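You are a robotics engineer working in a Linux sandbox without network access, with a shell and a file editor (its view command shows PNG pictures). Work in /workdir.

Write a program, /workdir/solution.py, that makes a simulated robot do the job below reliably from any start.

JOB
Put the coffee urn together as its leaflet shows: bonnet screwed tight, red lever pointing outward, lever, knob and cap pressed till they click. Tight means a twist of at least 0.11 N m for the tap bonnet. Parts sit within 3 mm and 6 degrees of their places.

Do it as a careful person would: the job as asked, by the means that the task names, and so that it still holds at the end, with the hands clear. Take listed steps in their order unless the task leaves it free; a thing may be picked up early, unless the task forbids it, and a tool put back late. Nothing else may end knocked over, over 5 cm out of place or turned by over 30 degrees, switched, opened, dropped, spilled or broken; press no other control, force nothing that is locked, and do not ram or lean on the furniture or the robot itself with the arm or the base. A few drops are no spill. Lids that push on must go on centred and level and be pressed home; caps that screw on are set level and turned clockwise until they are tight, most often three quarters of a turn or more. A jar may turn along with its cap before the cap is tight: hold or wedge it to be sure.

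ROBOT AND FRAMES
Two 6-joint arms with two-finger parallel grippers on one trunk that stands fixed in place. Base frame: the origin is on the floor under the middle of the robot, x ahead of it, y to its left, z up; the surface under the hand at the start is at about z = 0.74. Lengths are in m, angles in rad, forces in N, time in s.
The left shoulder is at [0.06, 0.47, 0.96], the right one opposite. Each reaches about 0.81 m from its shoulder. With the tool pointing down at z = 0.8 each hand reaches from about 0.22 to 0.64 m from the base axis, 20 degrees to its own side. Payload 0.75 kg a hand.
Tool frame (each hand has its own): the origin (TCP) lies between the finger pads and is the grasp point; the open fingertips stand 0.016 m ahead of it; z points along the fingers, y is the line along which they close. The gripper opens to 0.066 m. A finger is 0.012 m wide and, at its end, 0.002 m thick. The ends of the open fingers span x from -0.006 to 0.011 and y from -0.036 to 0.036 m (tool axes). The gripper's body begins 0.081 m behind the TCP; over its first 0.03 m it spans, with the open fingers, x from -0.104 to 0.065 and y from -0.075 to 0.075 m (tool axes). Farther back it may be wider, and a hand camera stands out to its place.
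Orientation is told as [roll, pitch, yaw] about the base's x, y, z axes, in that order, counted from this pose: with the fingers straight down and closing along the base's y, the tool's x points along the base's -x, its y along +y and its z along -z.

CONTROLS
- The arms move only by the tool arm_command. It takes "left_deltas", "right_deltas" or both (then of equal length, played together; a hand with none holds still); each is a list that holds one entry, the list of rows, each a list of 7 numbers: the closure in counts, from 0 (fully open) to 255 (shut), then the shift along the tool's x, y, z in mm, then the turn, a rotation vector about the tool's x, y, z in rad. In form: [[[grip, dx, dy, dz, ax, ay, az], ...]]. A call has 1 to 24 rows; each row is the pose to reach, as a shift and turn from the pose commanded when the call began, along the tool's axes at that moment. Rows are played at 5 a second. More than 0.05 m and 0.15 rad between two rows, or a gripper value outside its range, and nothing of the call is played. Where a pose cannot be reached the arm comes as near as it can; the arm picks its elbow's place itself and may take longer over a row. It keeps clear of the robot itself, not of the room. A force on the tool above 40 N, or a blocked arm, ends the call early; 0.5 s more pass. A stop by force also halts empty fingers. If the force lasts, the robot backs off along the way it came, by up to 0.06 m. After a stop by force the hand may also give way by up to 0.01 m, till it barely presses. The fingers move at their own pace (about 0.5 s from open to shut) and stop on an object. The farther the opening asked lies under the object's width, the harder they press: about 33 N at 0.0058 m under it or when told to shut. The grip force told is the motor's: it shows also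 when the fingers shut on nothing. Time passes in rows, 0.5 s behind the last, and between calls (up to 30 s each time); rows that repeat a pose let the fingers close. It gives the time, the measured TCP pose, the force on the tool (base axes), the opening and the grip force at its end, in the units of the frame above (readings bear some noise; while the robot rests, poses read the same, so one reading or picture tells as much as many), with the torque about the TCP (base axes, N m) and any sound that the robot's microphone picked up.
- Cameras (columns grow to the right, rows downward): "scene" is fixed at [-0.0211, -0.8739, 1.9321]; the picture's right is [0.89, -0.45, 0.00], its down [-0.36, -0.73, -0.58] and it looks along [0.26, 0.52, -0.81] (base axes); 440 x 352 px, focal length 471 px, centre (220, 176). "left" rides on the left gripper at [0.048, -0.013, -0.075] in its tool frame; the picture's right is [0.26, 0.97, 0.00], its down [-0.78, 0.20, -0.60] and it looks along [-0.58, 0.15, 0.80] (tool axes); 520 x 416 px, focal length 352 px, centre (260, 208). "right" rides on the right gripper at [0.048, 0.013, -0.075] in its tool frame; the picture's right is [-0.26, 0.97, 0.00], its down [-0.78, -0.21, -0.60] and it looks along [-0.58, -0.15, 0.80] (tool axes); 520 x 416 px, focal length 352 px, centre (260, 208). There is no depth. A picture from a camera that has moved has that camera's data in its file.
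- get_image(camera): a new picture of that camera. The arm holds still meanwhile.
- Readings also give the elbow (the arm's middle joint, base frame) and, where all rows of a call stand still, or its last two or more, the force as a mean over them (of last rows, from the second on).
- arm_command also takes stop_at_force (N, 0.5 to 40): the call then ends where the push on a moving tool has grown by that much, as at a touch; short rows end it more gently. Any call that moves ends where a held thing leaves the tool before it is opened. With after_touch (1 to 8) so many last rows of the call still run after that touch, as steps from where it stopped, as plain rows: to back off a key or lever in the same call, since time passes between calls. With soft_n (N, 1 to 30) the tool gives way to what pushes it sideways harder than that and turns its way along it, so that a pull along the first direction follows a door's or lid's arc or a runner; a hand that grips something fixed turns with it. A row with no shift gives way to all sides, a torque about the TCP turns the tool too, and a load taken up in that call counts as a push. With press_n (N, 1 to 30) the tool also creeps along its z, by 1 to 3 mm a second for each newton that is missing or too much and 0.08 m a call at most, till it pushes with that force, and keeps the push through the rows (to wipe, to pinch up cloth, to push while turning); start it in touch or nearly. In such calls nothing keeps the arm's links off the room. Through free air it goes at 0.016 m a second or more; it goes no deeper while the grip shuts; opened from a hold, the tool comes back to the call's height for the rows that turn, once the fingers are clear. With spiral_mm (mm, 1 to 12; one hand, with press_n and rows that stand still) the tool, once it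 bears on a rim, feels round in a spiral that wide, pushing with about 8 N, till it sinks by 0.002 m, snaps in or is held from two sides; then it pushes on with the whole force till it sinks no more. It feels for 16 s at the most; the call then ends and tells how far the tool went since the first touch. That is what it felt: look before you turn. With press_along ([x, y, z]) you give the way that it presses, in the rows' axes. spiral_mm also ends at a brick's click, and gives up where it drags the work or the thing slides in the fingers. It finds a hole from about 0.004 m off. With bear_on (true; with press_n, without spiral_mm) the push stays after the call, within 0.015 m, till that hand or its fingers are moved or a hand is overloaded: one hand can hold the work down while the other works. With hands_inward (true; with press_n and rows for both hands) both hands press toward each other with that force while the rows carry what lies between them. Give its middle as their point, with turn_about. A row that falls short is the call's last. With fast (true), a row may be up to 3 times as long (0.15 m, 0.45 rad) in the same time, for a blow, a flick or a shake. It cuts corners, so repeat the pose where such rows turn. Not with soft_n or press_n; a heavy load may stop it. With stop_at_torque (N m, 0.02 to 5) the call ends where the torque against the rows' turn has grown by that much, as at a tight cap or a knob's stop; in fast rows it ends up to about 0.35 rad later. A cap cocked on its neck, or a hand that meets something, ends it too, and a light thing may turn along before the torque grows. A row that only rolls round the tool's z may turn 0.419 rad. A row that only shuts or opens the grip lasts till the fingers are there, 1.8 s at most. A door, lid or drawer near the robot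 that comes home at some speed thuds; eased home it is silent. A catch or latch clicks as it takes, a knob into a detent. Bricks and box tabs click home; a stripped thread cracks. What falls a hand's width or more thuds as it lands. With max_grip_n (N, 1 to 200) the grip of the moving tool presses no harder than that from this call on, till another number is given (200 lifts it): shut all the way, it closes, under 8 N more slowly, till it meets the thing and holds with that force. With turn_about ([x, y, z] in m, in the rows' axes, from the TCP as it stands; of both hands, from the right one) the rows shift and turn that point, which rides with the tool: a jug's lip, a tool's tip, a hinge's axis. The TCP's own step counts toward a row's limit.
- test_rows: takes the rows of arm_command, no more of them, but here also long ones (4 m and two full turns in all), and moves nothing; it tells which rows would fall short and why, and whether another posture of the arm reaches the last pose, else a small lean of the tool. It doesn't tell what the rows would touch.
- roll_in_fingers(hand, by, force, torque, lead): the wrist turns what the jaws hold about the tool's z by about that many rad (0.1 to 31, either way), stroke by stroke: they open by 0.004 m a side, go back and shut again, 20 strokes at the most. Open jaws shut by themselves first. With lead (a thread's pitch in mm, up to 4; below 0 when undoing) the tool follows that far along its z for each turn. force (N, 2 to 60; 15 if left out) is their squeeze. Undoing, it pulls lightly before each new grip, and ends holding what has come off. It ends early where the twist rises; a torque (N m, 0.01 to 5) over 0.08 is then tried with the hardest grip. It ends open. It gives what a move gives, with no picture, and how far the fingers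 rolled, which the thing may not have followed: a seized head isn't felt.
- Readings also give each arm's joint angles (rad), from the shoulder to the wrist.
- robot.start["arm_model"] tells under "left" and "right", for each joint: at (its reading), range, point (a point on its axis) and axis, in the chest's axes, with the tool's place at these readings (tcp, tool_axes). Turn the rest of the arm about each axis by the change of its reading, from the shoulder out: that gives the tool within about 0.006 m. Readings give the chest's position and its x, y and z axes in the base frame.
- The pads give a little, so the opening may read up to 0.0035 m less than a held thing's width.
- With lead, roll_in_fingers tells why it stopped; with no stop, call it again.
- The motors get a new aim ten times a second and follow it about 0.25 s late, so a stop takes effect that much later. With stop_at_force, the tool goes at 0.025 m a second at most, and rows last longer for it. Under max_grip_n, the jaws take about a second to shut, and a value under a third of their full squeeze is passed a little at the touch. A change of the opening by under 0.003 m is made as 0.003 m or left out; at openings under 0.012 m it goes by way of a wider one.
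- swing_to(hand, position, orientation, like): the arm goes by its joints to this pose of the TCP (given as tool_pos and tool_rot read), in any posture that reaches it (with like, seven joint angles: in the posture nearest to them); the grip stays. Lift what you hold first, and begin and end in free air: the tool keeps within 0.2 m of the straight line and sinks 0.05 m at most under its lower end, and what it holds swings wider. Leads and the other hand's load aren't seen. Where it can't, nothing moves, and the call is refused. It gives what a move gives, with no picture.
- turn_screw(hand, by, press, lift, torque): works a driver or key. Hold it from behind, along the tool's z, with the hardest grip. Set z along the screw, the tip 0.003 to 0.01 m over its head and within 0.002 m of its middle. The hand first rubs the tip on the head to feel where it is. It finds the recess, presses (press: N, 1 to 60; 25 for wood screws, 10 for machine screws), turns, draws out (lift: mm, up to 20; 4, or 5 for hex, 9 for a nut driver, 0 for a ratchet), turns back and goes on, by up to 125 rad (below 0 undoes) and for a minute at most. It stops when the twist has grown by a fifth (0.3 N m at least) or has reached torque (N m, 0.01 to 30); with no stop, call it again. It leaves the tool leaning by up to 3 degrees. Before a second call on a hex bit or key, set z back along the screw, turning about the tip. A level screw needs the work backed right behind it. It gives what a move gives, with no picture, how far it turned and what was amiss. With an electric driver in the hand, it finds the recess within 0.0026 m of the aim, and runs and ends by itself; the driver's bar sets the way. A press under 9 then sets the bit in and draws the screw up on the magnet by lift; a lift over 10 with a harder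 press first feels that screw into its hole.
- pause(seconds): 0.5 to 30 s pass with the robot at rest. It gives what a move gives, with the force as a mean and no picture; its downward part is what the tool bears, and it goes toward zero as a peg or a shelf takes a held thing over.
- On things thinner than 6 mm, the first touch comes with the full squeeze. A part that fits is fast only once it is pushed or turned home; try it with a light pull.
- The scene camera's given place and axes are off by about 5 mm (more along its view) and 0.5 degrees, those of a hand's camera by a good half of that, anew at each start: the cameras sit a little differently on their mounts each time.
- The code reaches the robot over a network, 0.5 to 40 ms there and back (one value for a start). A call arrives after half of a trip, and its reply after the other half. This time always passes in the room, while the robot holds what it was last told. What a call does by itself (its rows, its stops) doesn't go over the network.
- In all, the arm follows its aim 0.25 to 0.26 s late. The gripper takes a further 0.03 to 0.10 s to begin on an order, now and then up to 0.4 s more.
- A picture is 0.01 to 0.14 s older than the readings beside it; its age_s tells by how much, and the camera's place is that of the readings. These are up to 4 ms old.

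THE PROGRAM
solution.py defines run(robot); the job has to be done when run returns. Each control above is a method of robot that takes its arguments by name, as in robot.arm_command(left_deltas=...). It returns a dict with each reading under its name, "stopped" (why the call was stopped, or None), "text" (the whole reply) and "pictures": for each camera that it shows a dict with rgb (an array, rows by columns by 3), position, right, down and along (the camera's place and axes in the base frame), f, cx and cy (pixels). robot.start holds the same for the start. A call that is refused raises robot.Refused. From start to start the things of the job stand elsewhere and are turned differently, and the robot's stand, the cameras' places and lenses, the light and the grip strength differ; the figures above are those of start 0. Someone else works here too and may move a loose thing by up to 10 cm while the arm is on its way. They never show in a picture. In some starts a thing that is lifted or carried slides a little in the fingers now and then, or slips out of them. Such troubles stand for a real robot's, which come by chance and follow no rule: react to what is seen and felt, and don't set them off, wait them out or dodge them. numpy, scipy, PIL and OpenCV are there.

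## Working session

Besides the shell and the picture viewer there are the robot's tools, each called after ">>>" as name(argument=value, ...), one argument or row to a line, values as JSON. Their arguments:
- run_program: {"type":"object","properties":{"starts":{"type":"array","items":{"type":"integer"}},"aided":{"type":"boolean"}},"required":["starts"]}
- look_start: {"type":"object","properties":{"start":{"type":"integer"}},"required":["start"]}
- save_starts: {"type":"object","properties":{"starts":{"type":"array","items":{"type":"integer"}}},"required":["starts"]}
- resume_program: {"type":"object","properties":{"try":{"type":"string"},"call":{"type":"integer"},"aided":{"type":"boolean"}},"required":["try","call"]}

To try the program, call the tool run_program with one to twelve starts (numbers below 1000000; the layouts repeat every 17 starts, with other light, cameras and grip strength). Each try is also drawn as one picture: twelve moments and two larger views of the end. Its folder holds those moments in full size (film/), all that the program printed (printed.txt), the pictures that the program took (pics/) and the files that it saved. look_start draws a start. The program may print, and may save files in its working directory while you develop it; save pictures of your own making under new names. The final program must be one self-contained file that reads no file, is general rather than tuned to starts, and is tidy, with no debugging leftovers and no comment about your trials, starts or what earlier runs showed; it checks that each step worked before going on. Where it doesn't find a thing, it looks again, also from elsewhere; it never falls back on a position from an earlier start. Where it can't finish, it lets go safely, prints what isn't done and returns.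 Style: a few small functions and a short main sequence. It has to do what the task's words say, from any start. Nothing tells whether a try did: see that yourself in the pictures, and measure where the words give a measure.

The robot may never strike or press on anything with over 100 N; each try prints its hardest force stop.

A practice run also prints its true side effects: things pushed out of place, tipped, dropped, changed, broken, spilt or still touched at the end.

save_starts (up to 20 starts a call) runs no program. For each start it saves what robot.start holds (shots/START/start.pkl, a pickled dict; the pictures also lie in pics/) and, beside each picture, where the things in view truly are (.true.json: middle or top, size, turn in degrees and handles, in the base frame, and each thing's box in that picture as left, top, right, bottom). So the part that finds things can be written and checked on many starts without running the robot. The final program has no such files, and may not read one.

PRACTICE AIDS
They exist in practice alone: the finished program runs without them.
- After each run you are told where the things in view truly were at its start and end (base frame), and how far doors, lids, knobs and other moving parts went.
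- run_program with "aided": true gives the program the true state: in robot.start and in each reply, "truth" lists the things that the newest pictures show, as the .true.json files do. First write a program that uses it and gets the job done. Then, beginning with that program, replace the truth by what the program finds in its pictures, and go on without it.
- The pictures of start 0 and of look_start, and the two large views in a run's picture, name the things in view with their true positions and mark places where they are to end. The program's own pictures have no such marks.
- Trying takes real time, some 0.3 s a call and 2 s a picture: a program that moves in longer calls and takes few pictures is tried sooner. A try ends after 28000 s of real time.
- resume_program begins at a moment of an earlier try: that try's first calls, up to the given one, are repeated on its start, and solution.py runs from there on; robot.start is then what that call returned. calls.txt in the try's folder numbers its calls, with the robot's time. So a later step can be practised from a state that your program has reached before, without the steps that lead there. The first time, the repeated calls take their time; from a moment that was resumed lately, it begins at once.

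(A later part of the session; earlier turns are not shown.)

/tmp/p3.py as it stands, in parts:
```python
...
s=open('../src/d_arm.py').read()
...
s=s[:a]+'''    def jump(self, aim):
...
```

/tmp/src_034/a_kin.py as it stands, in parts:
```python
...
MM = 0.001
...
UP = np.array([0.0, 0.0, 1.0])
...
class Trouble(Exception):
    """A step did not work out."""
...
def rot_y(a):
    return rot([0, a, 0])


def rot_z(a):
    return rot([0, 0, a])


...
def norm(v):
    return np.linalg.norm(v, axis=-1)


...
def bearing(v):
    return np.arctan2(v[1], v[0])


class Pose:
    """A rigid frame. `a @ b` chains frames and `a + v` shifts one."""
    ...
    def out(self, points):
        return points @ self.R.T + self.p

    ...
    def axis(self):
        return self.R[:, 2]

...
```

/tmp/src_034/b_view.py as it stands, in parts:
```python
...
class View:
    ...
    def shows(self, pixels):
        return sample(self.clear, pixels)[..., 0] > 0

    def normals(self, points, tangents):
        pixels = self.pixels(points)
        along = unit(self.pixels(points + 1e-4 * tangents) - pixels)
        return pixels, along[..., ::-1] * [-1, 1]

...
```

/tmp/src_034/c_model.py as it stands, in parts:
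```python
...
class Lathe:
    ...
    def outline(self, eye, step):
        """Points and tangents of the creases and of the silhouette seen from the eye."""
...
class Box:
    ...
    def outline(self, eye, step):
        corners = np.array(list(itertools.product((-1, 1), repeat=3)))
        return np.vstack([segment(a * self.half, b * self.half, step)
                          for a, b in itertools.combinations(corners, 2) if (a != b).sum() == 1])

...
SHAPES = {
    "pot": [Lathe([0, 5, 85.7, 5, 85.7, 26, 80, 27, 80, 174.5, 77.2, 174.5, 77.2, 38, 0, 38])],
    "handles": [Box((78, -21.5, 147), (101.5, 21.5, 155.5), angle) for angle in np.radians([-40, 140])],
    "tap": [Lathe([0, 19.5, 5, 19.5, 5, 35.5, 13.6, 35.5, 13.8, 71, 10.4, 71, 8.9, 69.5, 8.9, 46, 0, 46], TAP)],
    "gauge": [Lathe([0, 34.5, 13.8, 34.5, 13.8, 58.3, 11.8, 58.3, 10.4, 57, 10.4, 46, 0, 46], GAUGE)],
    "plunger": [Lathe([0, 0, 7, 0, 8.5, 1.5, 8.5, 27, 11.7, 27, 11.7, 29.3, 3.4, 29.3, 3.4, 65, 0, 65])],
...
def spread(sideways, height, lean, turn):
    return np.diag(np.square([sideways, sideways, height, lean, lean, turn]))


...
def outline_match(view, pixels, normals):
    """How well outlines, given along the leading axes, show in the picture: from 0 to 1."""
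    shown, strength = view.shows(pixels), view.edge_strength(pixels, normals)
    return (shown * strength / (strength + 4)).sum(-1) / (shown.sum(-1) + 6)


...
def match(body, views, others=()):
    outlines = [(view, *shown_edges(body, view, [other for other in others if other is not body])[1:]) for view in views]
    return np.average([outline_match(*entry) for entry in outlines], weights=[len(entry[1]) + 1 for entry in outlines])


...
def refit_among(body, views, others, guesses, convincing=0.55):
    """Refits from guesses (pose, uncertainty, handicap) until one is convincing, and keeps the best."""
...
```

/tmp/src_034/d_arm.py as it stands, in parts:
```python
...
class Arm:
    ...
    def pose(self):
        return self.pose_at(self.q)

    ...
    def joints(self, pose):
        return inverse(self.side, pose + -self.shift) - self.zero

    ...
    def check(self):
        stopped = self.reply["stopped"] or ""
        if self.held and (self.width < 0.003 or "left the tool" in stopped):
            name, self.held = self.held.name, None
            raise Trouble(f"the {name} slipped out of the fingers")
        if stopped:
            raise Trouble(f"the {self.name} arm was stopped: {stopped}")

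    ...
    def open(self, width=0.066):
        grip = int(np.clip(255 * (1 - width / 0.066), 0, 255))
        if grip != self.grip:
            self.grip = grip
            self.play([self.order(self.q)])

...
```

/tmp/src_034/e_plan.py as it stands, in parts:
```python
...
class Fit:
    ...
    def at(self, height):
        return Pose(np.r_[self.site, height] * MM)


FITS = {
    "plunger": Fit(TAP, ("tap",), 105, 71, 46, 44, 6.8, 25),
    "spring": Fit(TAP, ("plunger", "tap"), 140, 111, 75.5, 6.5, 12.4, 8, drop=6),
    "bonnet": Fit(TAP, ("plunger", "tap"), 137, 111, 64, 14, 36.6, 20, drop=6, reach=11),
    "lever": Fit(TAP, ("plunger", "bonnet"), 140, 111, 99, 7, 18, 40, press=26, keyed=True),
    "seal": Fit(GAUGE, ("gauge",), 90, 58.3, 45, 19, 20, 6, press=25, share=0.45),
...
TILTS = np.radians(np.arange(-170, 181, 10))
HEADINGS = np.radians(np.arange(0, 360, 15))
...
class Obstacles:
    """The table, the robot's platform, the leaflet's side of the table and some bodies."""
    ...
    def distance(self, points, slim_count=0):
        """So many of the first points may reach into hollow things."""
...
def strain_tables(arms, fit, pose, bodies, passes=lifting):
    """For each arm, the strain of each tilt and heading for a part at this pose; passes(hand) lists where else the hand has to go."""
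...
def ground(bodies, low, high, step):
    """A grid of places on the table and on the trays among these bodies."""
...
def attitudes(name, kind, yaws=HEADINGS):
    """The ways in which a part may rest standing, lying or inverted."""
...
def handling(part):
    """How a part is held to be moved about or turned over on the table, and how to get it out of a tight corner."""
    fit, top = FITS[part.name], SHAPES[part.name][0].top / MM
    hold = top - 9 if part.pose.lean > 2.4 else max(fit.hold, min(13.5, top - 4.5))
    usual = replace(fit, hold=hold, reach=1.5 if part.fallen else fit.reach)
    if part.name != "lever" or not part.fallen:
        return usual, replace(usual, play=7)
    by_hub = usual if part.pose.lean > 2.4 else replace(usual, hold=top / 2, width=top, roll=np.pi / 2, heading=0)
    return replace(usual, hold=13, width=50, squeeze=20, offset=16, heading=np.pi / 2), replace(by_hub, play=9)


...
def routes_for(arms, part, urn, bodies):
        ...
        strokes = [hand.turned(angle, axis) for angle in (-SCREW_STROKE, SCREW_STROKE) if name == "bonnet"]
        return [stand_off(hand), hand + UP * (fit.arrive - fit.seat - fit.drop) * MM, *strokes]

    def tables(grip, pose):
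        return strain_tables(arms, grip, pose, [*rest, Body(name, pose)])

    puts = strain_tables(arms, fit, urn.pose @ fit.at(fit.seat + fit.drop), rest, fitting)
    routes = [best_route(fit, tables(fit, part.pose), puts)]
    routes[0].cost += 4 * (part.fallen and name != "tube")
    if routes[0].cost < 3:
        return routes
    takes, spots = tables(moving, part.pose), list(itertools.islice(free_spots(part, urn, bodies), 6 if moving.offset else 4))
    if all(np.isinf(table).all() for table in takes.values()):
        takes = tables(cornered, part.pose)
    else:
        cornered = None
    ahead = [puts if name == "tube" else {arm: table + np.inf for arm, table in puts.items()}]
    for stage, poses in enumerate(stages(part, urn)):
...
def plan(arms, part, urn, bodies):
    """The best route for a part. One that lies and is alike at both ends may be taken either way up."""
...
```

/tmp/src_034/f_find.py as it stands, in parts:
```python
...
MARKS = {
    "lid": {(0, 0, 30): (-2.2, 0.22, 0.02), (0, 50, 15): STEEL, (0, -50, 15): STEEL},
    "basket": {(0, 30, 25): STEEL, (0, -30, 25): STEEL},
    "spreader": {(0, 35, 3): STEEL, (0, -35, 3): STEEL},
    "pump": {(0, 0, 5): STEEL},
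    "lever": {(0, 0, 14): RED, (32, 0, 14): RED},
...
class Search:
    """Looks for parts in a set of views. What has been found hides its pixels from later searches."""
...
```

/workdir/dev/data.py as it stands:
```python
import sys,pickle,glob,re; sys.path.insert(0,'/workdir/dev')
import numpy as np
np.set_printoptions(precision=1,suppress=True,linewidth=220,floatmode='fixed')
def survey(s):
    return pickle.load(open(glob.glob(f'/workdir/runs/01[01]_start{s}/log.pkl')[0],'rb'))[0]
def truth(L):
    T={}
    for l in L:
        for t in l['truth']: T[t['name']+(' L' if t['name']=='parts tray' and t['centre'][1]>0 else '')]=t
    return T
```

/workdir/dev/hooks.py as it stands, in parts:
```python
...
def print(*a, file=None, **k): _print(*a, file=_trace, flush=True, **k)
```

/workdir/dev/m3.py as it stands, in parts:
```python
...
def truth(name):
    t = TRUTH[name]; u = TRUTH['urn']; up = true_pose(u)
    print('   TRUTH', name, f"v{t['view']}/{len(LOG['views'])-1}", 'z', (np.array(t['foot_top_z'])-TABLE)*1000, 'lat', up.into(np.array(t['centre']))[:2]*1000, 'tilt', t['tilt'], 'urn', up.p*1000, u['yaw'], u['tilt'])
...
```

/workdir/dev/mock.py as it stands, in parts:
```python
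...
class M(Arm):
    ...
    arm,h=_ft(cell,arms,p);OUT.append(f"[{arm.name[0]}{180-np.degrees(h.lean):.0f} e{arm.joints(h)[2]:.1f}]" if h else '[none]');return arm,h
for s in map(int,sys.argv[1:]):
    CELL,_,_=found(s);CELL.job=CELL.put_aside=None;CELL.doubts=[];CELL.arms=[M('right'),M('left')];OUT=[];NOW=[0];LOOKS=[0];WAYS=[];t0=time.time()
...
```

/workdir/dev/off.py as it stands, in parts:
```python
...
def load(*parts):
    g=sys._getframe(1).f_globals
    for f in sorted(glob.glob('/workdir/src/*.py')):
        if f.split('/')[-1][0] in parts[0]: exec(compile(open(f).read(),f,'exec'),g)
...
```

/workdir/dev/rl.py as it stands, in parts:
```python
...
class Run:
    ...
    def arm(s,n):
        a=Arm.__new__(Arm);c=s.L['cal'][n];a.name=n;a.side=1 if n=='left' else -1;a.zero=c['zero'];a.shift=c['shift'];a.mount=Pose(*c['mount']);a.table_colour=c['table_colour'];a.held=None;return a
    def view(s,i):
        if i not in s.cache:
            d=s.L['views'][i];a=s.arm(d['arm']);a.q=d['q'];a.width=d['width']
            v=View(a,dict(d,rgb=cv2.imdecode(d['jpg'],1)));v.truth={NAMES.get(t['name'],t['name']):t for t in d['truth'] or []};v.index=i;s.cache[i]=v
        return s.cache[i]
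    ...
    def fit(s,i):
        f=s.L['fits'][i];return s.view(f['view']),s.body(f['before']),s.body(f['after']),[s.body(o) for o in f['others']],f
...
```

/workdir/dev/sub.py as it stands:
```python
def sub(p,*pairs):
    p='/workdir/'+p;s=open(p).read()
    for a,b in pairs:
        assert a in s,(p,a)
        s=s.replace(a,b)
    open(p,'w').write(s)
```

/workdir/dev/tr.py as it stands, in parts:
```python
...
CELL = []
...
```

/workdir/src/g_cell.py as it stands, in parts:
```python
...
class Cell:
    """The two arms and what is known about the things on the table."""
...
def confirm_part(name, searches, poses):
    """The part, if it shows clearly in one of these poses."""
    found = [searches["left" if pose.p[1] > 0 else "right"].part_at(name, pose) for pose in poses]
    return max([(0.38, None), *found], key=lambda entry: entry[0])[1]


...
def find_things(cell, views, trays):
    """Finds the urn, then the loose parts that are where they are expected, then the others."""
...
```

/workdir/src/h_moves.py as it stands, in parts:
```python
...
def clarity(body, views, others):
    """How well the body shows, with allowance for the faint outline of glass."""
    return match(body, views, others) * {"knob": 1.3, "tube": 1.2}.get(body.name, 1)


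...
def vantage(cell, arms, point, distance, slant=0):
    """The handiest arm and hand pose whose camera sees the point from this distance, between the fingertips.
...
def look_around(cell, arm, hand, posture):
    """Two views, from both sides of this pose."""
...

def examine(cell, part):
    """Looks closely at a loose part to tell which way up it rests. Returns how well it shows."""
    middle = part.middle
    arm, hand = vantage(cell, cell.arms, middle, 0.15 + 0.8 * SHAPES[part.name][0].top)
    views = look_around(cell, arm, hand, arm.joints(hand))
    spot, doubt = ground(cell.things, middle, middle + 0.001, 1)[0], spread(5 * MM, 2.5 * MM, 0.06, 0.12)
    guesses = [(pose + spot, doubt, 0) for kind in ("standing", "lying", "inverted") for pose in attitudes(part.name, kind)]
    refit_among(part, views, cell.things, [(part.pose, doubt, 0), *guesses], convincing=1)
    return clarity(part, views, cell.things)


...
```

```bash
cd /workdir/dev; cat rl.py off.py; ls /tmp/*.py; grep -l "find_things" t*.py
```

```text
from off import *
load('defg')
class Run:
    def __init__(s,name):
        s.dir=sorted(glob.glob(f'/workdir/runs/{name}*'))[-1];s.L=pickle.load(open(s.dir+'/log.pkl','rb'));s.cache={}
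    def arm(s,n):
        a=Arm.__new__(Arm);c=s.L['cal'][n];a.name=n;a.side=1 if n=='left' else -1;a.zero=c['zero'];a.shift=c['shift'];a.mount=Pose(*c['mount']);a.table_colour=c['table_colour'];a.held=None;return a
    def view(s,i):
        if i not in s.cache:
            d=s.L['views'][i];a=s.arm(d['arm']);a.q=d['q'];a.width=d['width']
            v=View(a,dict(d,rgb=cv2.imdecode(d['jpg'],1)));v.truth={NAMES.get(t['name'],t['name']):t for t in d['truth'] or []};v.index=i;s.cache[i]=v
        return s.cache[i]
    def body(s,d):
        b=Body(d['name'],Pose(*d['pose']),{k:Pose(*v) for k,v in d['pieces'].items()});b.covariance=d['cov'];return b
    def fit(s,i):
        f=s.L['fits'][i];return s.view(f['view']),s.body(f['before']),s.body(f['after']),[s.body(o) for o in f['others']],f
    def show(s,i,size=390,which='after',full=False):
        v,b0,b1,o,f=s.fit(i);b=b1 if which=='after' else b0
        if full or 'urn' in b.pieces: im=cv2.resize(overlay(v,[b],o),(size,size*4//5),interpolation=cv2.INTER_AREA)
        else:
            P=b.edges(v,o)[0];P=P if len(P) else b.pose.p[None];c=(P.max(0)+P.min(0))/2;im=overlay(v,[b],o,c,max(.018,.6*norm(P.max(0)-P.min(0))),size)
        return im,f"{i} {f['tag'][-8:]} {list(b.pieces)[-1]} {f['quality']:.2f}"
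    def raw(s,i,size=390): return cv2.resize(gam(s.view(i).rgb)[::-1,::-1],(size,size*4//5),interpolation=cv2.INTER_AREA),f'v{i}'
if __name__=='__main__':
    r=Run(sys.argv[1]);A=sys.argv[2:];size=520 if len(A)<=3 else 390 if len(A)<=8 else 310
    o=[r.raw(int(a[1:]),size) if a[0]=='v' else r.show(int(a[1:]),size,full=True) if a[0]=='F' else r.show(int(a[1:]),size,'before') if a[0]=='b' else r.show(int(a),size) for a in A]
    sheet([x[0] for x in o],'/workdir/view/a.png',min(len(A),1560//size),[x[1] for x in o])
from data import *; from sheet import *
import glob,time
def load(*parts):
    g=sys._getframe(1).f_globals
    for f in sorted(glob.glob('/workdir/src/*.py')):
        if f.split('/')[-1][0] in parts[0]: exec(compile(open(f).read(),f,'exec'),g)
load('abc')
class FakeArm:
    def __init__(s,name):
        s.name=name;s.side=1 if name=='left' else -1;s.zero=np.zeros(6);s.shift=np.zeros(3);s.mount=nominal_mount(s.side)
    def take(s,r):
        n=s.name;s.read=Pose(r[n+'_tool_pos'],Rotation.from_euler('xyz',r[n+'_tool_rot']).as_matrix()@FINGERS_DOWN);s.q=inverse(s.side,s.read,r[n+'_joint angles'][5]<0);s.width=r[n+'_gripper_width']
    def pose_at(s,q): return forward(s.side,q+s.zero)+s.shift
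def views_of(L,arm):
    V=[]
    for l in L:
        if l['arm']==arm.name: arm.take(l['r']);V.append(View(arm,l['pic']))
    return V
def dots(im,uv,col=(255,255,0),scale=1,rad=0):
    for u,v in uv:
        if abs(u)<5000 and abs(v)<5000: cv2.circle(im,(int(round((u+.5)*scale-.5)),int(round((v+.5)*scale-.5))),rad,col,-1)

def calibrated(L,n):
    a=FakeArm(n);V=views_of(L,a);calibrate_mount(a,V);calibrate_colour(a,V)
    for v in V: v.place();v.mask_fingers()
    return a,V,calibrate_arm(a,V)
def cached(s):
    import os
    L=survey(s);fn=f'/tmp/cal{s}.pkl';out={}
    if not os.path.exists(fn):
        d={}
        for n in('right','left'):
            a,V,t=calibrated(L,n);d[n]=(a.zero,a.shift,a.mount.p,a.mount.R,a.table_colour,t.p,t.R)
        pickle.dump(d,open(fn,'wb'))
    for n,d in pickle.load(open(fn,'rb')).items():
        a=FakeArm(n);a.zero,a.shift,a.mount,a.table_colour=d[0],d[1],Pose(d[2],d[3]),d[4];out[n]=(a,views_of(L,a),Pose(d[5],d[6]))
    return out,truth(L)
NAMES={'coffee urn':'urn','tap plunger':'plunger','tap spring':'spring','tap bonnet':'bonnet','tap lever':'lever','gauge seal':'seal','gauge tube':'tube','gauge cap':'cap','pump tube':'pump','grounds basket':'basket','water spreader':'spreader','urn lid':'lid','sight knob':'knob','parts tray':'right tray','parts tray L':'left tray'}
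def true_pose(t):
    n=t['name'];R=rot_z(np.radians(t['yaw']-90));p=np.r_[t['centre'][:2],t['foot_top_z'][0]]
    if n=='coffee urn': p=p+R@[-.027,-.026,0]
    if n=='tap lever': p=p+R@[-.0165,0,0]
    if n=='parts tray': R=rot_z(np.radians(t['yaw']+90))
    return Pose(p,R)
def overlay(v,bodies,others=(),centre=None,half=None,size=400,g=.7):
    if centre is None: M=np.array([[-1.,0,519],[0,-1,415]]);wh=(520,416);k=1
    else:
        c=v.pixels(centre);k=size/2/(v.f*half/v.camera.into(centre)[2]);M=np.array([[-k,0,size/2+c[0]*k],[0,-k,size/2+c[1]*k]]);wh=(size,size)
    im=cv2.warpAffine(gam(v.rgb,g),M,wh,flags=cv2.INTER_CUBIC)
    for b in bodies:
        uv=v.pixels(b.edges(v,[o for o in others if o is not b],3.5)[0]);dots(im,uv[v.shows(uv)]@M[:,:2].T+M[:,2],rad=1)
    return im
/tmp/a.py
/tmp/e1.py
/tmp/e2.py
/tmp/e3.py
/tmp/e4.py
/tmp/edit1.py
/tmp/edit2.py
/tmp/edit3.py
/tmp/ext.py
/tmp/fix1.py
/tmp/fix2.py
/tmp/fix3.py
/tmp/lev.py
/tmp/p1.py
/tmp/p2.py
/tmp/p3.py
/tmp/p4.py
/tmp/p5.py
/tmp/pop.py
/tmp/q.py
/tmp/st.py
/tmp/sv.py
/tmp/v1.py
t17.py
t37.py
```

```bash
cd /workdir/dev; cat t37.py; python3 - <<'E'
from rl import *
for n in ('035_start127','035_start132','035_start124'):
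    r=Run(n);V=r.L['views']
    print(n,' '.join(f"{i}{v['arm'][0]}" for i,v in enumerate(V[:70]) if i>38))
E
python3 rl.py 035_start124 v174 v175 v179 v180 v206 v207 v211 v212
```

```text
# whole finder: first survey, then the later one with the first as expectation
from t35 import *
_pa=Search.part_at;OUT=[]
def part_at(s,n,p):
    r=_pa(s,n,p);OUT.append(f'{n[:3]}{r[0]:.2f}');return r
Search.part_at=part_at
for s,firsts in eval(sys.argv[1]):
    r=Run(f'025_start{s}');cell=Cell.__new__(Cell);cell.pieces={p:Pose() for p in("pot","handles","tap","gauge")};cell.bodies={};cell.doubts=[]
    for first in firsts:
        t0=time.time();views,trays,T=surveyed(r,first);OUT.clear();find_things(cell,views,trays);res=[]
        for n in MARKS:
            b=cell.bodies.get(n)
            if not b: res.append(n+' MISSING')
            elif n not in T: res.append(f'{n[:3]}?{(b.middle*1e3).round()[:2]}l{np.degrees(b.pose.lean):.0f}')
            else: res.append(f"{n[:3]} {norm((b.middle-T[n]['centre'])[:2])*1e3:.0f}"+(f" l{np.degrees(b.pose.lean):.0f}/{T[n]['tilt']}" if b.pose.lean>.3 or T[n]['tilt']>20 else ''))
        print(s,first,' '.join(OUT),'\n   ','|'.join(res),f'{time.time()-t0:.0f}s',flush=True)
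035_start127 39l 40l 41l 42l 43l 44r 45r 46r 47r 48r 49r 50r 51r 52r 53r 54l 55l 56l 57l 58l 59l 60l 61l 62l 63l 64r 65r 66l 67r 68r 69r
035_start132 39l 40l 41l 42l 43l 44r 45r 46r 47r 48r 49r 50r 51r 52r 53r 54l 55l 56l 57l 58l 59l 60l 61l 62l 63l 64r 65r 66l 67r 68r 69r
035_start124 39l 40l 41l 42l 43l 44r 45r 46r 47r 48r 49r 50r 51r 52r 53r 54l 55l 56l 57l 58l 59l 60l 61l 62l 63l 64r 65r 66r 67r 68r 69r
```

View /workdir/view/a.png

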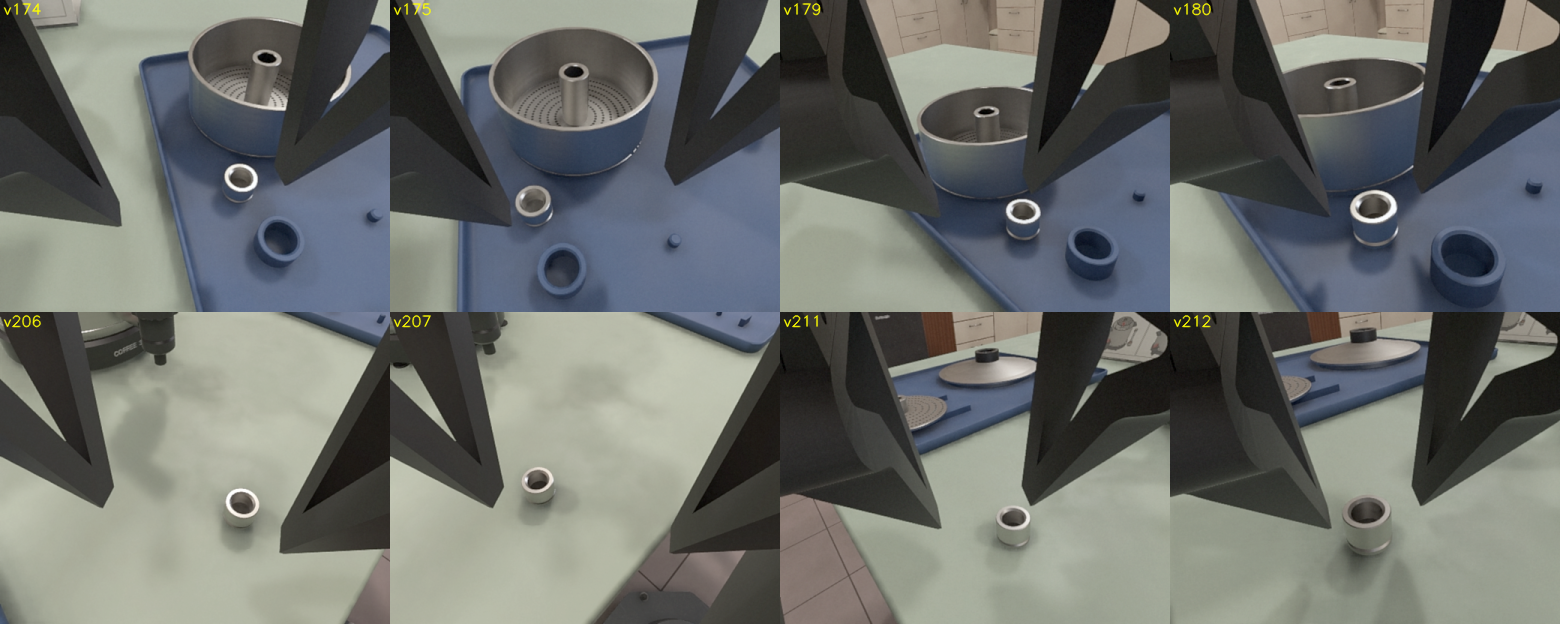

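```bash
cd /workdir/dev; cat > t57.py <<'E'
# standing vs inverted scores at examine views
from rl import *
import re
load('h')
def cases(name):
    for d in sorted(glob.glob('/workdir/runs/0*/trace.txt')):
        L=[int(m.group(1)) for m in re.finditer(rf' EXAM {name} v(\d+)',open(d).read())]
        if not L: continue
        try: r=Run(d.split('/')[-2])
        except Exception: continue
        for i in L:
            if i>=len(r.L['views']): continue
            V=[r.view(i-1),r.view(i)];t=V[1].truth.get(name) or V[0].truth.get(name)
            F=[k for k,f in enumerate(r.L['fits']) if f['view']==i and name in f['after']['pieces']]
            if not t or not F: continue
            _,b0,_,o,_=r.fit(F[0])
            if norm((b0.middle-t['centre'])[:2])<.02: yield d.split('/')[-2],V,b0,o,t
if __name__=='__main__':
  name=sys.argv[1];R={'cap':6.3,'bonnet':14.5,'knob':11.5}[name]*MM
  for run,V,b,o,t in cases(name):
    middle=b.middle;spot=ground(o,middle,middle+.001,1)[0];res=[]
    for kind in ('standing','lying','inverted'):
        refit_among(b,V,o,[(p+spot,spread(5*MM,2.5*MM,.06,.12),0) for p in attitudes(name,kind)],convincing=1)
        res.append(f"{kind[:4]} {match(b,V,o):.2f} dz{(b.middle[2]-t['centre'][2])*1e3:4.1f}")
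    a=HEADINGS;P=b.pose.out(R*np.c_[np.cos(a),np.sin(a),0*a]);T=np.c_[-np.sin(a),np.cos(a),0*a]@b.pose.R.T
    print(run,V[1].index,'tilt',t['tilt'],' | '.join(res),'bore',[round(float(outline_match(v,*v.normals(P,T))),2) for v in V],flush=True)
E
(python3 t57.py cap > /tmp/c1.txt 2>&1 & (python3 t57.py bonnet; python3 t57.py knob) > /tmp/c2.txt 2>&1; wait); cat /tmp/c1.txt /tmp/c2.txt
```

```text
021_start63 49 tilt 0 stan 0.28 dz-5.0 | lyin 0.27 dz 1.0 | inve 0.26 dz 0.6 bore [0.25, 0.14]
024_start101 51 tilt 87 stan 0.27 dz-1.0 | lyin 0.46 dz 1.3 | inve 0.27 dz-0.0 bore [0.13, 0.17]
024_start104 61 tilt 90 stan 0.24 dz-3.2 | lyin 0.32 dz 1.1 | inve 0.22 dz-3.0 bore [0.1, 0.15]
024_start104 68 tilt 87 stan 0.29 dz-2.8 | lyin 0.33 dz-0.5 | inve 0.28 dz-5.0 bore [0.07, 0.3]
024_start105 50 tilt 87 stan 0.37 dz-3.9 | lyin 0.46 dz-2.2 | inve 0.35 dz-4.0 bore [0.34, 0.27]
024_start105 55 tilt 0 stan 0.48 dz-1.2 | lyin 0.30 dz 0.9 | inve 0.32 dz-3.7 bore [0.13, 0.03]
028_start143 126 tilt 0 stan 0.57 dz 1.5 | lyin 0.39 dz 3.6 | inve 0.43 dz-0.1 bore [0.14, 0.23]
035_start119 181 tilt 0 stan 0.51 dz 0.2 | lyin 0.34 dz 2.0 | inve 0.31 dz-2.6 bore [0.13, 0.1]
035_start121 162 tilt 0 stan 0.64 dz-0.1 | lyin 0.39 dz 1.8 | inve 0.42 dz-1.8 bore [0.2, 0.2]
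035_start124 175 tilt 180 stan 0.71 dz 3.0 | lyin 0.48 dz 6.6 | inve 0.60 dz 1.1 bore [0.59, 0.29]
035_start124 207 tilt 180 stan 0.57 dz 0.1 | lyin 0.42 dz 3.7 | inve 0.54 dz-1.5 bore [0.49, 0.51]
035_start129 172 tilt 0 stan 0.51 dz 1.0 | lyin 0.32 dz 3.8 | inve 0.36 dz-1.4 bore [0.23, 0.17]
035_start131 174 tilt 90 stan 0.36 dz-1.3 | lyin 0.52 dz-0.3 | inve 0.35 dz-1.1 bore [0.46, 0.4]
035_start131 180 tilt 87 stan 0.27 dz 1.8 | lyin 0.49 dz 1.1 | inve 0.24 dz 0.1 bore [0.19, 0.18]
035_start131 186 tilt 0 stan 0.42 dz 1.4 | lyin 0.27 dz 3.0 | inve 0.29 dz 0.0 bore [0.07, 0.1]
035_start132 172 tilt 0 stan 0.45 dz 1.8 | lyin 0.30 dz 3.0 | inve 0.33 dz-0.4 bore [0.21, 0.19]
021_start62 50 tilt 180 stan 0.55 dz 4.0 | lyin 0.35 dz 2.8 | inve 0.62 dz 3.6 bore [0.63, 0.63]
021_start62 69 tilt 180 stan 0.55 dz 4.0 | lyin 0.34 dz-3.0 | inve 0.61 dz 3.7 bore [0.64, 0.63]
022_start75 144 tilt 90 stan 0.31 dz-0.4 | lyin 0.54 dz 0.0 | inve 0.31 dz-0.7 bore [0.19, 0.18]
023_start88 66 tilt 0 stan 0.70 dz 2.0 | lyin 0.35 dz 1.4 | inve 0.46 dz 2.0 bore [0.02, 0.03]
024_start100 132 tilt 90 stan 0.36 dz-2.3 | lyin 0.67 dz-0.5 | inve 0.37 dz-1.7 bore [0.25, 0.31]
024_start100 137 tilt 0 stan 0.68 dz 0.4 | lyin 0.37 dz 4.0 | inve 0.47 dz 0.3 bore [0.02, 0.03]
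024_start101 143 tilt 90 stan 0.31 dz-3.0 | lyin 0.67 dz-1.6 | inve 0.30 dz-3.7 bore [0.17, 0.2]
024_start101 148 tilt 0 stan 0.63 dz-1.1 | lyin 0.34 dz 0.7 | inve 0.45 dz-0.5 bore [0.05, 0.05]
024_start103 160 tilt 180 stan 0.49 dz 1.8 | lyin 0.37 dz-0.5 | inve 0.55 dz 2.0 bore [0.6, 0.45]
024_start103 166 tilt 90 stan 0.29 dz-4.2 | lyin 0.65 dz 2.4 | inve 0.29 dz 0.7 bore [0.3, 0.25]
024_start103 171 tilt 0 stan 0.63 dz 2.4 | lyin 0.34 dz 4.4 | inve 0.42 dz 2.3 bore [0.04, 0.02]
024_start104 157 tilt 180 stan 0.53 dz 1.1 | lyin 0.40 dz-1.1 | inve 0.60 dz 0.3 bore [0.65, 0.68]
024_start104 163 tilt 90 stan 0.27 dz-2.8 | lyin 0.58 dz 0.0 | inve 0.28 dz-0.9 bore [0.13, 0.12]
024_start105 91 tilt 180 stan 0.52 dz-0.7 | lyin 0.37 dz-1.4 | inve 0.60 dz-0.8 bore [0.65, 0.53]
024_start105 96 tilt 90 stan 0.33 dz-3.8 | lyin 0.67 dz-1.4 | inve 0.32 dz-3.5 bore [0.23, 0.21]
024_start105 101 tilt 0 stan 0.66 dz-1.9 | lyin 0.36 dz 2.6 | inve 0.46 dz-2.0 bore [0.03, 0.04]
035_start119 90 tilt 0 stan 0.67 dz-0.0 | lyin 0.35 dz 2.6 | inve 0.45 dz-0.0 bore [0.01, 0.03]
035_start121 87 tilt 0 stan 0.68 dz-0.5 | lyin 0.35 dz-0.2 | inve 0.45 dz-0.4 bore [0.02, 0.02]
035_start124 95 tilt 0 stan 0.57 dz 0.3 | lyin 0.28 dz 2.2 | inve 0.37 dz 0.3 bore [0.02, 0.02]
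035_start129 89 tilt 0 stan 0.70 dz-0.0 | lyin 0.37 dz 2.9 | inve 0.46 dz-0.0 bore [0.03, 0.02]
035_start131 94 tilt 0 stan 0.53 dz 1.2 | lyin 0.34 dz 4.4 | inve 0.37 dz 1.7 bore [0.04, 0.02]
035_start132 92 tilt 0 stan 0.58 dz 0.2 | lyin 0.30 dz 4.7 | inve 0.39 dz 1.2 bore [0.02, 0.01]
021_start63 30 tilt 7 stan 0.40 dz 1.0 | lyin 0.22 dz 1.3 | inve 0.25 dz-6.0 bore [0.1, 0.09]
022_start71 166 tilt 0 stan 0.34 dz 1.0 | lyin 0.19 dz 2.1 | inve 0.24 dz 4.1 bore [0.11, 0.18]
023_start80 201 tilt 7 stan 0.31 dz 0.3 | lyin 0.21 dz 2.7 | inve 0.20 dz-4.7 bore [0.08, 0.03]
023_start80 221 tilt 7 stan 0.32 dz 0.5 | lyin 0.21 dz 3.9 | inve 0.20 dz-4.6 bore [0.08, 0.03]
023_start80 241 tilt 7 stan 0.31 dz 0.9 | lyin 0.21 dz 3.4 | inve 0.22 dz-6.1 bore [0.07, 0.04]
024_start101 184 tilt 90 stan 0.13 dz-3.5 | lyin 0.23 dz 0.2 | inve 0.13 dz-5.2 bore [0.08, 0.12]
024_start101 189 tilt 0 stan 0.25 dz-0.7 | lyin 0.13 dz 1.2 | inve 0.16 dz 2.9 bore [0.07, 0.08]
027_start125 176 tilt 0 stan 0.55 dz 0.6 | lyin 0.31 dz 3.0 | inve 0.40 dz 4.8 bore [0.18, 0.16]
028_start132 194 tilt 0 stan 0.24 dz-0.8 | lyin 0.15 dz 0.2 | inve 0.18 dz 2.2 bore [0.05, 0.14]
028_start132 196 tilt 0 stan 0.23 dz-0.8 | lyin 0.15 dz-0.2 | inve 0.18 dz 2.5 bore [0.05, 0.11]
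035_start119 240 tilt 0 stan 0.37 dz-0.1 | lyin 0.21 dz 0.8 | inve 0.28 dz 4.1 bore [0.11, 0.13]
035_start121 222 tilt 0 stan 0.62 dz 1.8 | lyin 0.35 dz 3.9 | inve 0.40 dz 7.2 bore [0.21, 0.14]
035_start129 231 tilt 0 stan 0.56 dz 0.6 | lyin 0.32 dz 0.9 | inve 0.38 dz 5.9 bore [0.19, 0.16]
035_start131 250 tilt 90 stan 0.14 dz-5.6 | lyin 0.25 dz-0.0 | inve 0.14 dz 0.6 bore [0.13, 0.06]
035_start131 255 tilt 90 stan 0.12 dz-3.6 | lyin 0.22 dz-0.1 | inve 0.10 dz-2.9 bore [0.04, 0.08]
035_start131 260 tilt 0 stan 0.28 dz 1.0 | lyin 0.15 dz 3.0 | inve 0.20 dz 4.1 bore [0.07, 0.1]
```

```bash
cd /workdir/dev; cat t35.py | head -30; cat > t58.py <<'E'
# replay of the survey after the drops
from rl import *
load('h')
def survey_of(r,first):
    V=[r.view(i) for i in range(first,first+20)];T={}
    for v in V: T.update(v.truth)
    F=[k for k,f in enumerate(r.L['fits']) if first<=f['view']<first+20 and 'locate' in f['tag']]
    others=r.fit(F[0])[3];trays=[b for b in others if 'tray' in b.name];urn=[b for b in others if b.name=='urn'][0]
    return dict(right=V[:10],left=V[10:]),trays,T,urn
def first_of(r,k):
    A=''.join(v['arm'][0] for v in r.L['views']);import re
    return [m.start() for m in re.finditer('r{10}l{10}',A)][k]
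def report(cell,T):
    res=[]
    for n in MARKS:
        b=cell.bodies.get(n)
        if n in cell.pieces: continue
        if not b: res.append(n+' MISSING')
        elif n not in T: res.append(f'{n[:4]}?{(b.middle*1e3).round()[:2]}')
        else: res.append(f"{n[:4]} {norm((b.middle-T[n]['centre'])[:2])*1e3:.0f}"+(f" l{np.degrees(b.pose.lean):.0f}/{T[n]['tilt']}" if b.pose.lean>.3 or T[n]['tilt']>20 else ''))
    return '|'.join(res)
if __name__=='__main__':
  _pa,_p=Search.part_at,Search.part
  def part_at(s,n,p):
    r=_pa(s,n,p);print(f'   at {n} {r[0]:.2f}',(r[1].middle*1e3).round() if r[1].pose else None);return r
  def part(s,n,lo,hi,kinds):
    r=_p(s,n,lo,hi,kinds);print(f'   search {n} {s.views[0].arm.name} {kinds[0]} {r[0]:.2f}',r[1].pose and (r[1].middle*1e3).round(),'true',T.get(n,{}).get('centre'));return r
  Search.part_at,Search.part=part_at,part
  r=Run(sys.argv[1]);cell=Cell.__new__(Cell);cell.pieces={p:Pose() for p in("pot","handles","tap","gauge")};cell.bodies={};cell.doubts=[]
  views,trays,T,urn=survey_of(r,first_of(r,int(sys.argv[2])))
  find_things(cell,views,trays);print(report(cell,T))
E
(python3 t58.py 035_start127 1 > /tmp/c1.txt 2>&1 & python3 t58.py 035_start132 1 > /tmp/c2.txt 2>&1; wait); cat /tmp/c1.txt /tmp/c2.txt
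```

```text
# finder on logged surveys: python3 t35.py RUN firstview
from rl import *
np.set_printoptions(precision=0,suppress=True,linewidth=200)
def surveyed(r,first,n=10):
    import os
    fn=f'/tmp/sv_{r.dir[-12:]}_{first}.pkl';views={};trays=[];cal=pickle.load(open(fn,'rb')) if os.path.exists(fn) else {}
    for k,name in enumerate(('right','left')):
        a=r.arm(name);V=[]
        if name in cal: a.zero,a.shift,a.mount,a.table_colour=cal[name][0],cal[name][1],Pose(*cal[name][2]),cal[name][3]
        for i in range(first+k*n,first+k*n+n):
            d=r.L['views'][i];assert d['arm']==name;a.q,a.width=d['q'],d['width'];V.append(View(a,dict(d,rgb=cv2.imdecode(d['jpg'],1))));V[-1].index=i
        if name not in cal:
            calibrate_mount(a,V);calibrate_colour(a,V)
            for v in V: v.place();v.mask_fingers()
            t=calibrate_arm(a,V);cal[name]=(a.zero,a.shift,(a.mount.p,a.mount.R),a.table_colour,(t.p,t.R))
        views[name]=V;trays.append(Body(name+' tray',Pose(*cal[name][4])))
    pickle.dump(cal,open(fn,'wb'));T={}
    for d in r.L['views'][first:first+2*n if first==0 else None]:
        for t in d['truth'] or []: T[NAMES.get(t['name'],t['name'])]=t
    return views,trays,T
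if __name__=='__main__':
    for s,first in ((106,38),(107,39),(109,40),(110,42),(111,40),(108,0)):
        r=Run(f'025_start{s}');print(s,[len(d['truth'] or []) for d in r.L['views']])
        T=surveyed(r,first)[2];print({n:(np.array(t['centre'])*1000,t['tilt']) for n,t in T.items() if n in FITS})
   at tube 0.42 [ 454.0 -399.0  805.0]
   search lid left standing 0.54 [512.0 398.0 763.0] true [0.513, 0.398, 0.763]
   search basket right standing 0.55 [ 498.0 -270.0  768.0] true [0.498, -0.27, 0.768]
   search spreader left standing 0.61 [390.0 285.0 762.0] true [0.39, 0.285, 0.761]
   search pump right standing 0.21 [ 302.0 -200.0  817.0] true [0.452, -0.53, 0.756]
   search pump right lying 0.34 [ 450.0 -530.0  756.0] true [0.452, -0.53, 0.756]
   search pump left standing 0.24 [740.0 132.0 813.0] true [0.452, -0.53, 0.756]
   search pump left lying 0.28 [740.0  70.0 756.0] true [0.452, -0.53, 0.756]
   search lever right standing 0.45 [ 302.0 -235.0  752.0] true [0.303, -0.232, 0.757]
   search seal right standing 0.28 [ 602.0 -400.0  753.0] true [0.613, -0.398, 0.749]
   search seal right lying 0.40 [ 612.0 -397.0  750.0] true [0.613, -0.398, 0.749]
   search seal left standing 0.00 None true [0.613, -0.398, 0.749]
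   search seal left lying 0.00 None true [0.613, -0.398, 0.749]
   search bonnet right standing 0.55 [ 302.0 -355.0  761.0] true [0.302, -0.354, 0.761]
   search plunger right standing 0.58 [ 308.0 -197.0  776.0] true [0.309, -0.197, 0.777]
   search cap right standing 0.58 [ 382.0 -285.0  752.0] true [0.383, -0.284, 0.752]
   search spring right standing 0.31 [ 430.0 -485.0  748.0] true [0.429, -0.487, 0.746]
   search spring right lying 0.33 [ 430.0 -490.0  746.0] true [0.429, -0.487, 0.746]
   search spring left standing 0.26 [740.0  43.0 748.0] true [0.429, -0.487, 0.746]
   search spring left lying 0.29 [435.0  50.0 746.0] true [0.429, -0.487, 0.746]
   search knob left standing 0.51 [358.0 388.0 759.0] true [0.359, 0.389, 0.758]
lid 1|bask 1|spre 2|pump 2 l99/98|leve 2|seal 1 l90/90|bonn 2|plun 1|cap 1|spri 2 l0/90|knob 1|tube 1
   at tube 0.50 [ 504.0 -345.0  805.0]
   search lid left standing 0.58 [582.0 382.0 763.0] true [0.579, 0.383, 0.763]
   search basket right standing 0.60 [ 532.0 -247.0  768.0] true [0.535, -0.252, 0.768]
   search spreader left standing 0.62 [365.0 355.0 762.0] true [0.361, 0.357, 0.762]
   search pump right standing 0.19 [ 290.0 -220.0  813.0] true [0.597, -0.548, 0.75]
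   search pump right lying 0.28 [ 597.0 -545.0  756.0] true [0.597, -0.548, 0.75]
   search pump left standing 0.16 [658.0 648.0 813.0] true [0.597, -0.548, 0.75]
   search pump left lying 0.24 [738.0 105.0 756.0] true [0.597, -0.548, 0.75]
   search lever right standing 0.60 [ 328.0 -152.0  754.0] true [0.328, -0.155, 0.754]
   search seal right standing 0.58 [ 462.0 -367.0  757.0] true [0.464, -0.372, 0.757]
   search bonnet right standing 0.57 [ 430.0 -277.0  761.0] true [0.431, -0.281, 0.761]
   search plunger right standing 0.56 [ 298.0 -217.0  772.0] true [0.299, -0.221, 0.773]
   search cap right standing 0.50 [ 405.0 -447.0  748.0] true [0.404, -0.452, 0.748]
   search spring right standing 0.42 [ 622.0 -367.0  752.0] true [0.621, -0.37, 0.752]
   search knob left standing 0.50 [372.0 475.0 759.0] true [0.371, 0.476, 0.758]
lid 4|bask 5|spre 3|pump 3 l98/103|leve 4|seal 5|bonn 4|plun 5|cap 3|spri 4|knob 3|tube 6
```

```bash
cd /workdir/dev; cat > t59.py <<'E'
# planner on the state at an examine view
from rl import *
load('h')
np.set_printoptions(precision=2,suppress=True,linewidth=220)
def state(run,view,name):
    r=Run(run);F=[k for k,f in enumerate(r.L['fits']) if f['view']==view and name in f['after']['pieces']]
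    k=max(F,key=lambda k:r.L['fits'][k]['quality']);_,_,b,o,_=r.fit(k)
    return r,[r.arm('right'),r.arm('left')],b,[x for x in o if x.name=='urn'][0],o+[b]
if __name__=='__main__':
    r,arms,b,urn,B=state(sys.argv[1],int(sys.argv[2]),sys.argv[3])
    print([(x.name,(x.pose.p*1e3).round()) for x in B]);print(b.pose.p,b.pose.axis)
    b.pose=Pose(b.pose.p,rot_z(bearing(b.pose.axis))@rot_y(b.pose.lean))
    for fit in handling(b):
        T=strain_tables(arms,fit,b.pose,B)
        for a in arms: print(fit.hold,a.name,[(round(np.degrees(TILTS[i])),round(np.degrees(HEADINGS[j])),round(T[a][i,j],1)) for i,j in zip(*np.nonzero(np.isfinite(T[a])))][:40])
    t0=time.time()
    try: R=plan(arms,b,urn,B);print(R.cost,R.arm.name,R.spot and (R.spot.p,R.spot.lean))
    except Trouble as e: print(e)
    print(time.time()-t0)
E
python3 t59.py 035_start132 252 pump; python3 rl.py 035_start132 v251 v252; python3 - <<'E'
import sys;sys.path.insert(0,'/workdir/dev')
from rl import *
r=Run('035_start127')
for k,f in enumerate(r.L['fits']):
    if 'spreader' in f['after']['pieces'] and 'locate' in f['tag'] and f['view']>40 and k%3==0: print(f['view'],(f['before']['pose'][0]*1e3).round(),(f['after']['pose'][0]*1e3).round(),round(f['quality'],2))
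E
```

```text
[('right tray', array([ 467.00, -262.00,  740.00])), ('left tray', array([511.00, 381.00, 740.00])), ('urn', array([580.00,  60.00, 740.00])), ('lid', array([582.00, 383.00, 746.00])), ('basket', array([ 532.00, -249.00,  788.00])), ('spreader', array([358.00, 348.00, 779.00])), ('knob', array([373.00, 475.00, 744.00])), ('pump', array([ 633.00, -483.00,  765.00]))]
[ 0.63 -0.48  0.77] [-0.50 -0.84 -0.20]
129 right []
129 left []
129 right []
129 left []
there is no way to take the pump
36.711004972457886
54 [389.0 283.0 792.0] [389.0 279.0 791.0] 0.33
89 [383.0 279.0 791.0] [382.0 275.0 790.0] 0.3
111 [390.0 281.0 791.0] [391.0 279.0 788.0] 0.31
133 [390.0 283.0 790.0] [389.0 279.0 788.0] 0.32
155 [389.0 283.0 791.0] [388.0 281.0 780.0] 0.36
177 [390.0 283.0 790.0] [390.0 280.0 790.0] 0.3
199 [390.0 280.0 790.0] [392.0 278.0 790.0] 0.32
221 [384.0 280.0 790.0] [385.0 279.0 790.0] 0.3
```

View /workdir/view/a.png

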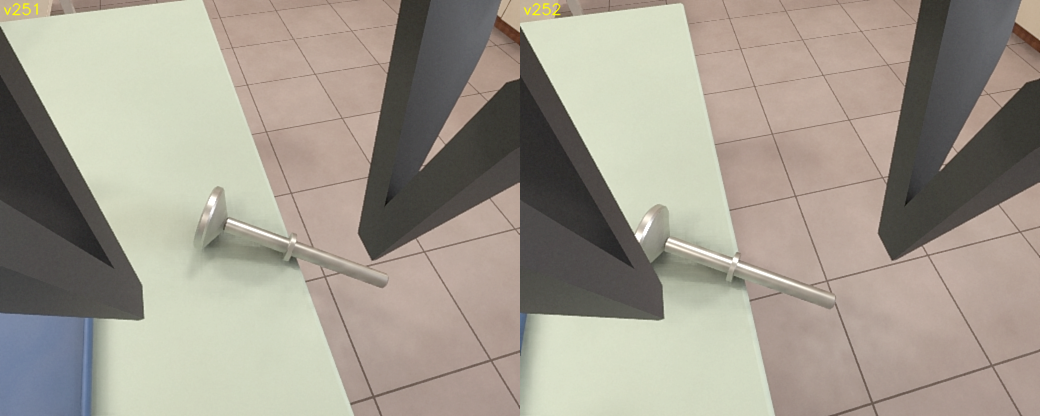

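```bash
cd /workdir/dev; python3 - <<'E'
from sub import sub
sub('src/d_arm.py',
('''            name, self.held = self.held.name, None
            raise Trouble(f"the {name} slipped out of the fingers")''',
'''            part, self.held = self.held, None
            part.pose = self.taken_from
            raise Trouble(f"the {part.name} slipped out of the fingers")'''))
sub('src/e_plan.py',
('''    hold = top - 9 if part.pose.lean > 2.4 else max(fit.hold, min(13.5, top - 4.5))
''','''    hold = top - 9 if part.pose.lean > 2.4 else max(fit.hold, min(13.5, top - 4.5))
    if part.name == "pump" and part.fallen:  # this is where it balances
        hold = 45
'''),
('''    routes[0].cost += 4 * (part.fallen and name != "tube")
''','''    if part.fallen:
        routes[0].cost += {"tube": 0, "pump": np.inf}.get(name, 4)
'''))
sub('src/g_cell.py',
('''    """The part, if it shows clearly in one of these poses."""
    found = [searches["left" if pose.p[1] > 0 else "right"].part_at(name, pose) for pose in poses]
    return max([(0.38, None), *found], key=lambda entry: entry[0])[1]''',
'''    """The part, if it shows clearly in one of these poses. The spreader's many holes lend some support to any outline."""
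    found = [searches["left" if pose.p[1] > 0 else "right"].part_at(name, pose) for pose in poses]
    return max([(0.5 if name == "spreader" else 0.38, None), *found], key=lambda entry: entry[0])[1]'''))
sub('src/h_moves.py',
('''def examine(cell, part):
    """Looks closely at a loose part to tell which way up it rests. Returns how well it shows."""
    middle = part.middle
    arm, hand = vantage(cell, cell.arms, middle, 0.15 + 0.8 * SHAPES[part.name][0].top)
    views = look_around(cell, arm, hand, arm.joints(hand))
    spot, doubt = ground(cell.things, middle, middle + 0.001, 1)[0], spread(5 * MM, 2.5 * MM, 0.06, 0.12)
    guesses = [(pose + spot, doubt, 0) for kind in ("standing", "lying", "inverted") for pose in attitudes(part.name, kind)]
    refit_among(part, views, cell.things, [(part.pose, doubt, 0), *guesses], convincing=1)
    return clarity(part, views, cell.things)
''','''def bore_shows(cap, views):
    rim = segment_of_circle(cap)
    return np.mean([outline_match(view, *view.normals(*rim)) for view in views]) > 0.33


def examine(cell, part):
    """Looks closely at a loose part to tell which way up it rests. Returns how well it shows."""
    middle = part.middle
    arm, hand = vantage(cell, cell.arms, middle, 0.15 + 0.8 * SHAPES[part.name][0].top)
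    views = look_around(cell, arm, hand, arm.joints(hand))
    spot, doubt = ground(cell.things, middle, middle + 0.001, 1)[0], spread(5 * MM, 2.5 * MM, 0.06, 0.12)

    def fit_as(*kinds, also=()):
        poses = [*also, *(pose + spot for kind in kinds for pose in attitudes(part.name, kind))]
        refit_among(part, views, cell.things, [(pose, doubt, 0) for pose in poses], convincing=1)

    fit_as("standing", "lying", "inverted", also=[part.pose])
    if part.name == "cap" and abs(part.pose.axis[2]) > 0.7:  # only its bore tells its two ends apart
        fit_as("inverted")
        if not bore_shows(part, views):
            fit_as("standing")
    return clarity(part, views, cell.things)
'''),
('''    rim = segment_of_circle(cap)
    return np.mean([outline_match(view, *view.normals(*rim)) for view in views]) > 0.33''',
'''    outward = np.array([cap.pose.R @ rot_z(angle)[:, 0] for angle in HEADINGS])
    rim = cap.pose.p + 6.3 * MM * outward, np.cross(cap.pose.axis, outward)
    return np.mean([outline_match(view, *view.normals(*rim)) for view in views]) > 0.33'''))
E
cat > t60.py <<'E'
# planner on random fallen poses near each part's start: share without a route, steps to the urn
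import sys
exec(open('mock.py').read().split('for s in map(int')[0])
plan=_plan
name,count,seed=sys.argv[1],int(sys.argv[2]),int(sys.argv[3]);rng=np.random.default_rng(seed);res=[]
for k in range(count):
    s=17+rng.integers(17);CELL,_,_=found(s);arms=[M('right'),M('left')]
    for n in list(FITS)[:list(FITS).index(name)]: CELL.bodies.pop(n);CELL.pieces[n]=FITS[n].at(FITS[n].seat)
    part=CELL.bodies[name];start=part.middle;rest=[b for b in CELL.things if b is not part];O=Obstacles(rest)
    for _ in range(500):
        yaw=rng.uniform(0,6.28);p=start+rng.normal(0,.03,3)+(SHAPES[name][0].top/2)*rot_z(yaw)[:,0]
        part.pose=attitudes(name,'lying',[yaw])[0]+ground(rest,p,p+.001,1)[0]
        if O.distance(part.outline()+.0005*UP).min()>0 and part.outline()[:,0].min()>.21: break
    else: continue
    t0=time.time();steps=[];m=(part.middle*1e3).round()[:2];gap=O.distance(part.middle[None]+.004*UP)[0]
    try:
        for _ in range(6):
            r=plan(arms,part,CELL.urn,CELL.things);steps.append(f"{r.arm.name[0]}{np.degrees(np.arctan2(-r.grasp.R[2,0],-r.grasp.R[2,2])):.0f}({r.cost:.0f})"+(f"l{np.degrees(r.spot.lean):.0f}" if r.spot else ''))
            if not r.spot: break
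            part.pose=r.spot
    except Trouble as e: steps.append('NO WAY')
    print(name,s%17,m,f'yaw{np.degrees(yaw):.0f}',' '.join(steps),f'{time.time()-t0:.0f}s',flush=True)
E
(timeout 500 python3 t60.py pump 8 1 > /tmp/c1.txt 2>&1 & timeout 500 python3 t60.py spring 8 2 > /tmp/c2.txt 2>&1; wait); cat /tmp/c1.txt /tmp/c2.txt
```

```text
pump 8 [ 638.0 -562.0] yaw342 r100(8)l98 r60(5)l0 l40(1) 34s
pump 8 [ 631.0 -471.0] yaw10 r100(8)l98 r60(5)l0 l40(1) 36s
pump 7 [ 343.0 -399.0] yaw109 r60(5)l0 r40(2) 9s
pump 13 [ 606.0 -525.0] yaw175 r60(6)l0 l40(1) 10s
pump 4 [ 386.0 -358.0] yaw100 r60(5)l0 l40(1) 11s
pump 9 [ 620.0 -411.0] yaw322 r100(8)l98 r60(6)l0 l40(2) 12s
pump 8 [ 578.0 -539.0] yaw331 r100(8)l98 r60(5)l0 l40(1) 35s
pump 11 [ 528.0 -358.0] yaw155 r-90(8)l98 r60(5)l0 l40(1) 20s
spring 14 [ 560.0 -470.0] yaw107 r70(7)l20 r20(0) 44s
spring 4 [ 311.0 -275.0] yaw262 r50(4)l0 l10(0) 22s
spring 3 [ 281.0 -427.0] yaw152 r70(6)l20 r20(0) 29s
spring 11 [ 362.0 -333.0] yaw141 r50(4)l0 l10(0) 30s
spring 11 [ 366.0 -348.0] yaw279 r50(4)l0 l10(0) 21s
spring 15 [ 403.0 -480.0] yaw250 r50(5)l0 l20(0) 52s
spring 7 [ 446.0 -530.0] yaw245 r50(4)l0 r10(0) 32s
spring 15 [ 475.0 -462.0] yaw186 r90(9)l90 r50(5)l0 l20(0) 89s
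```

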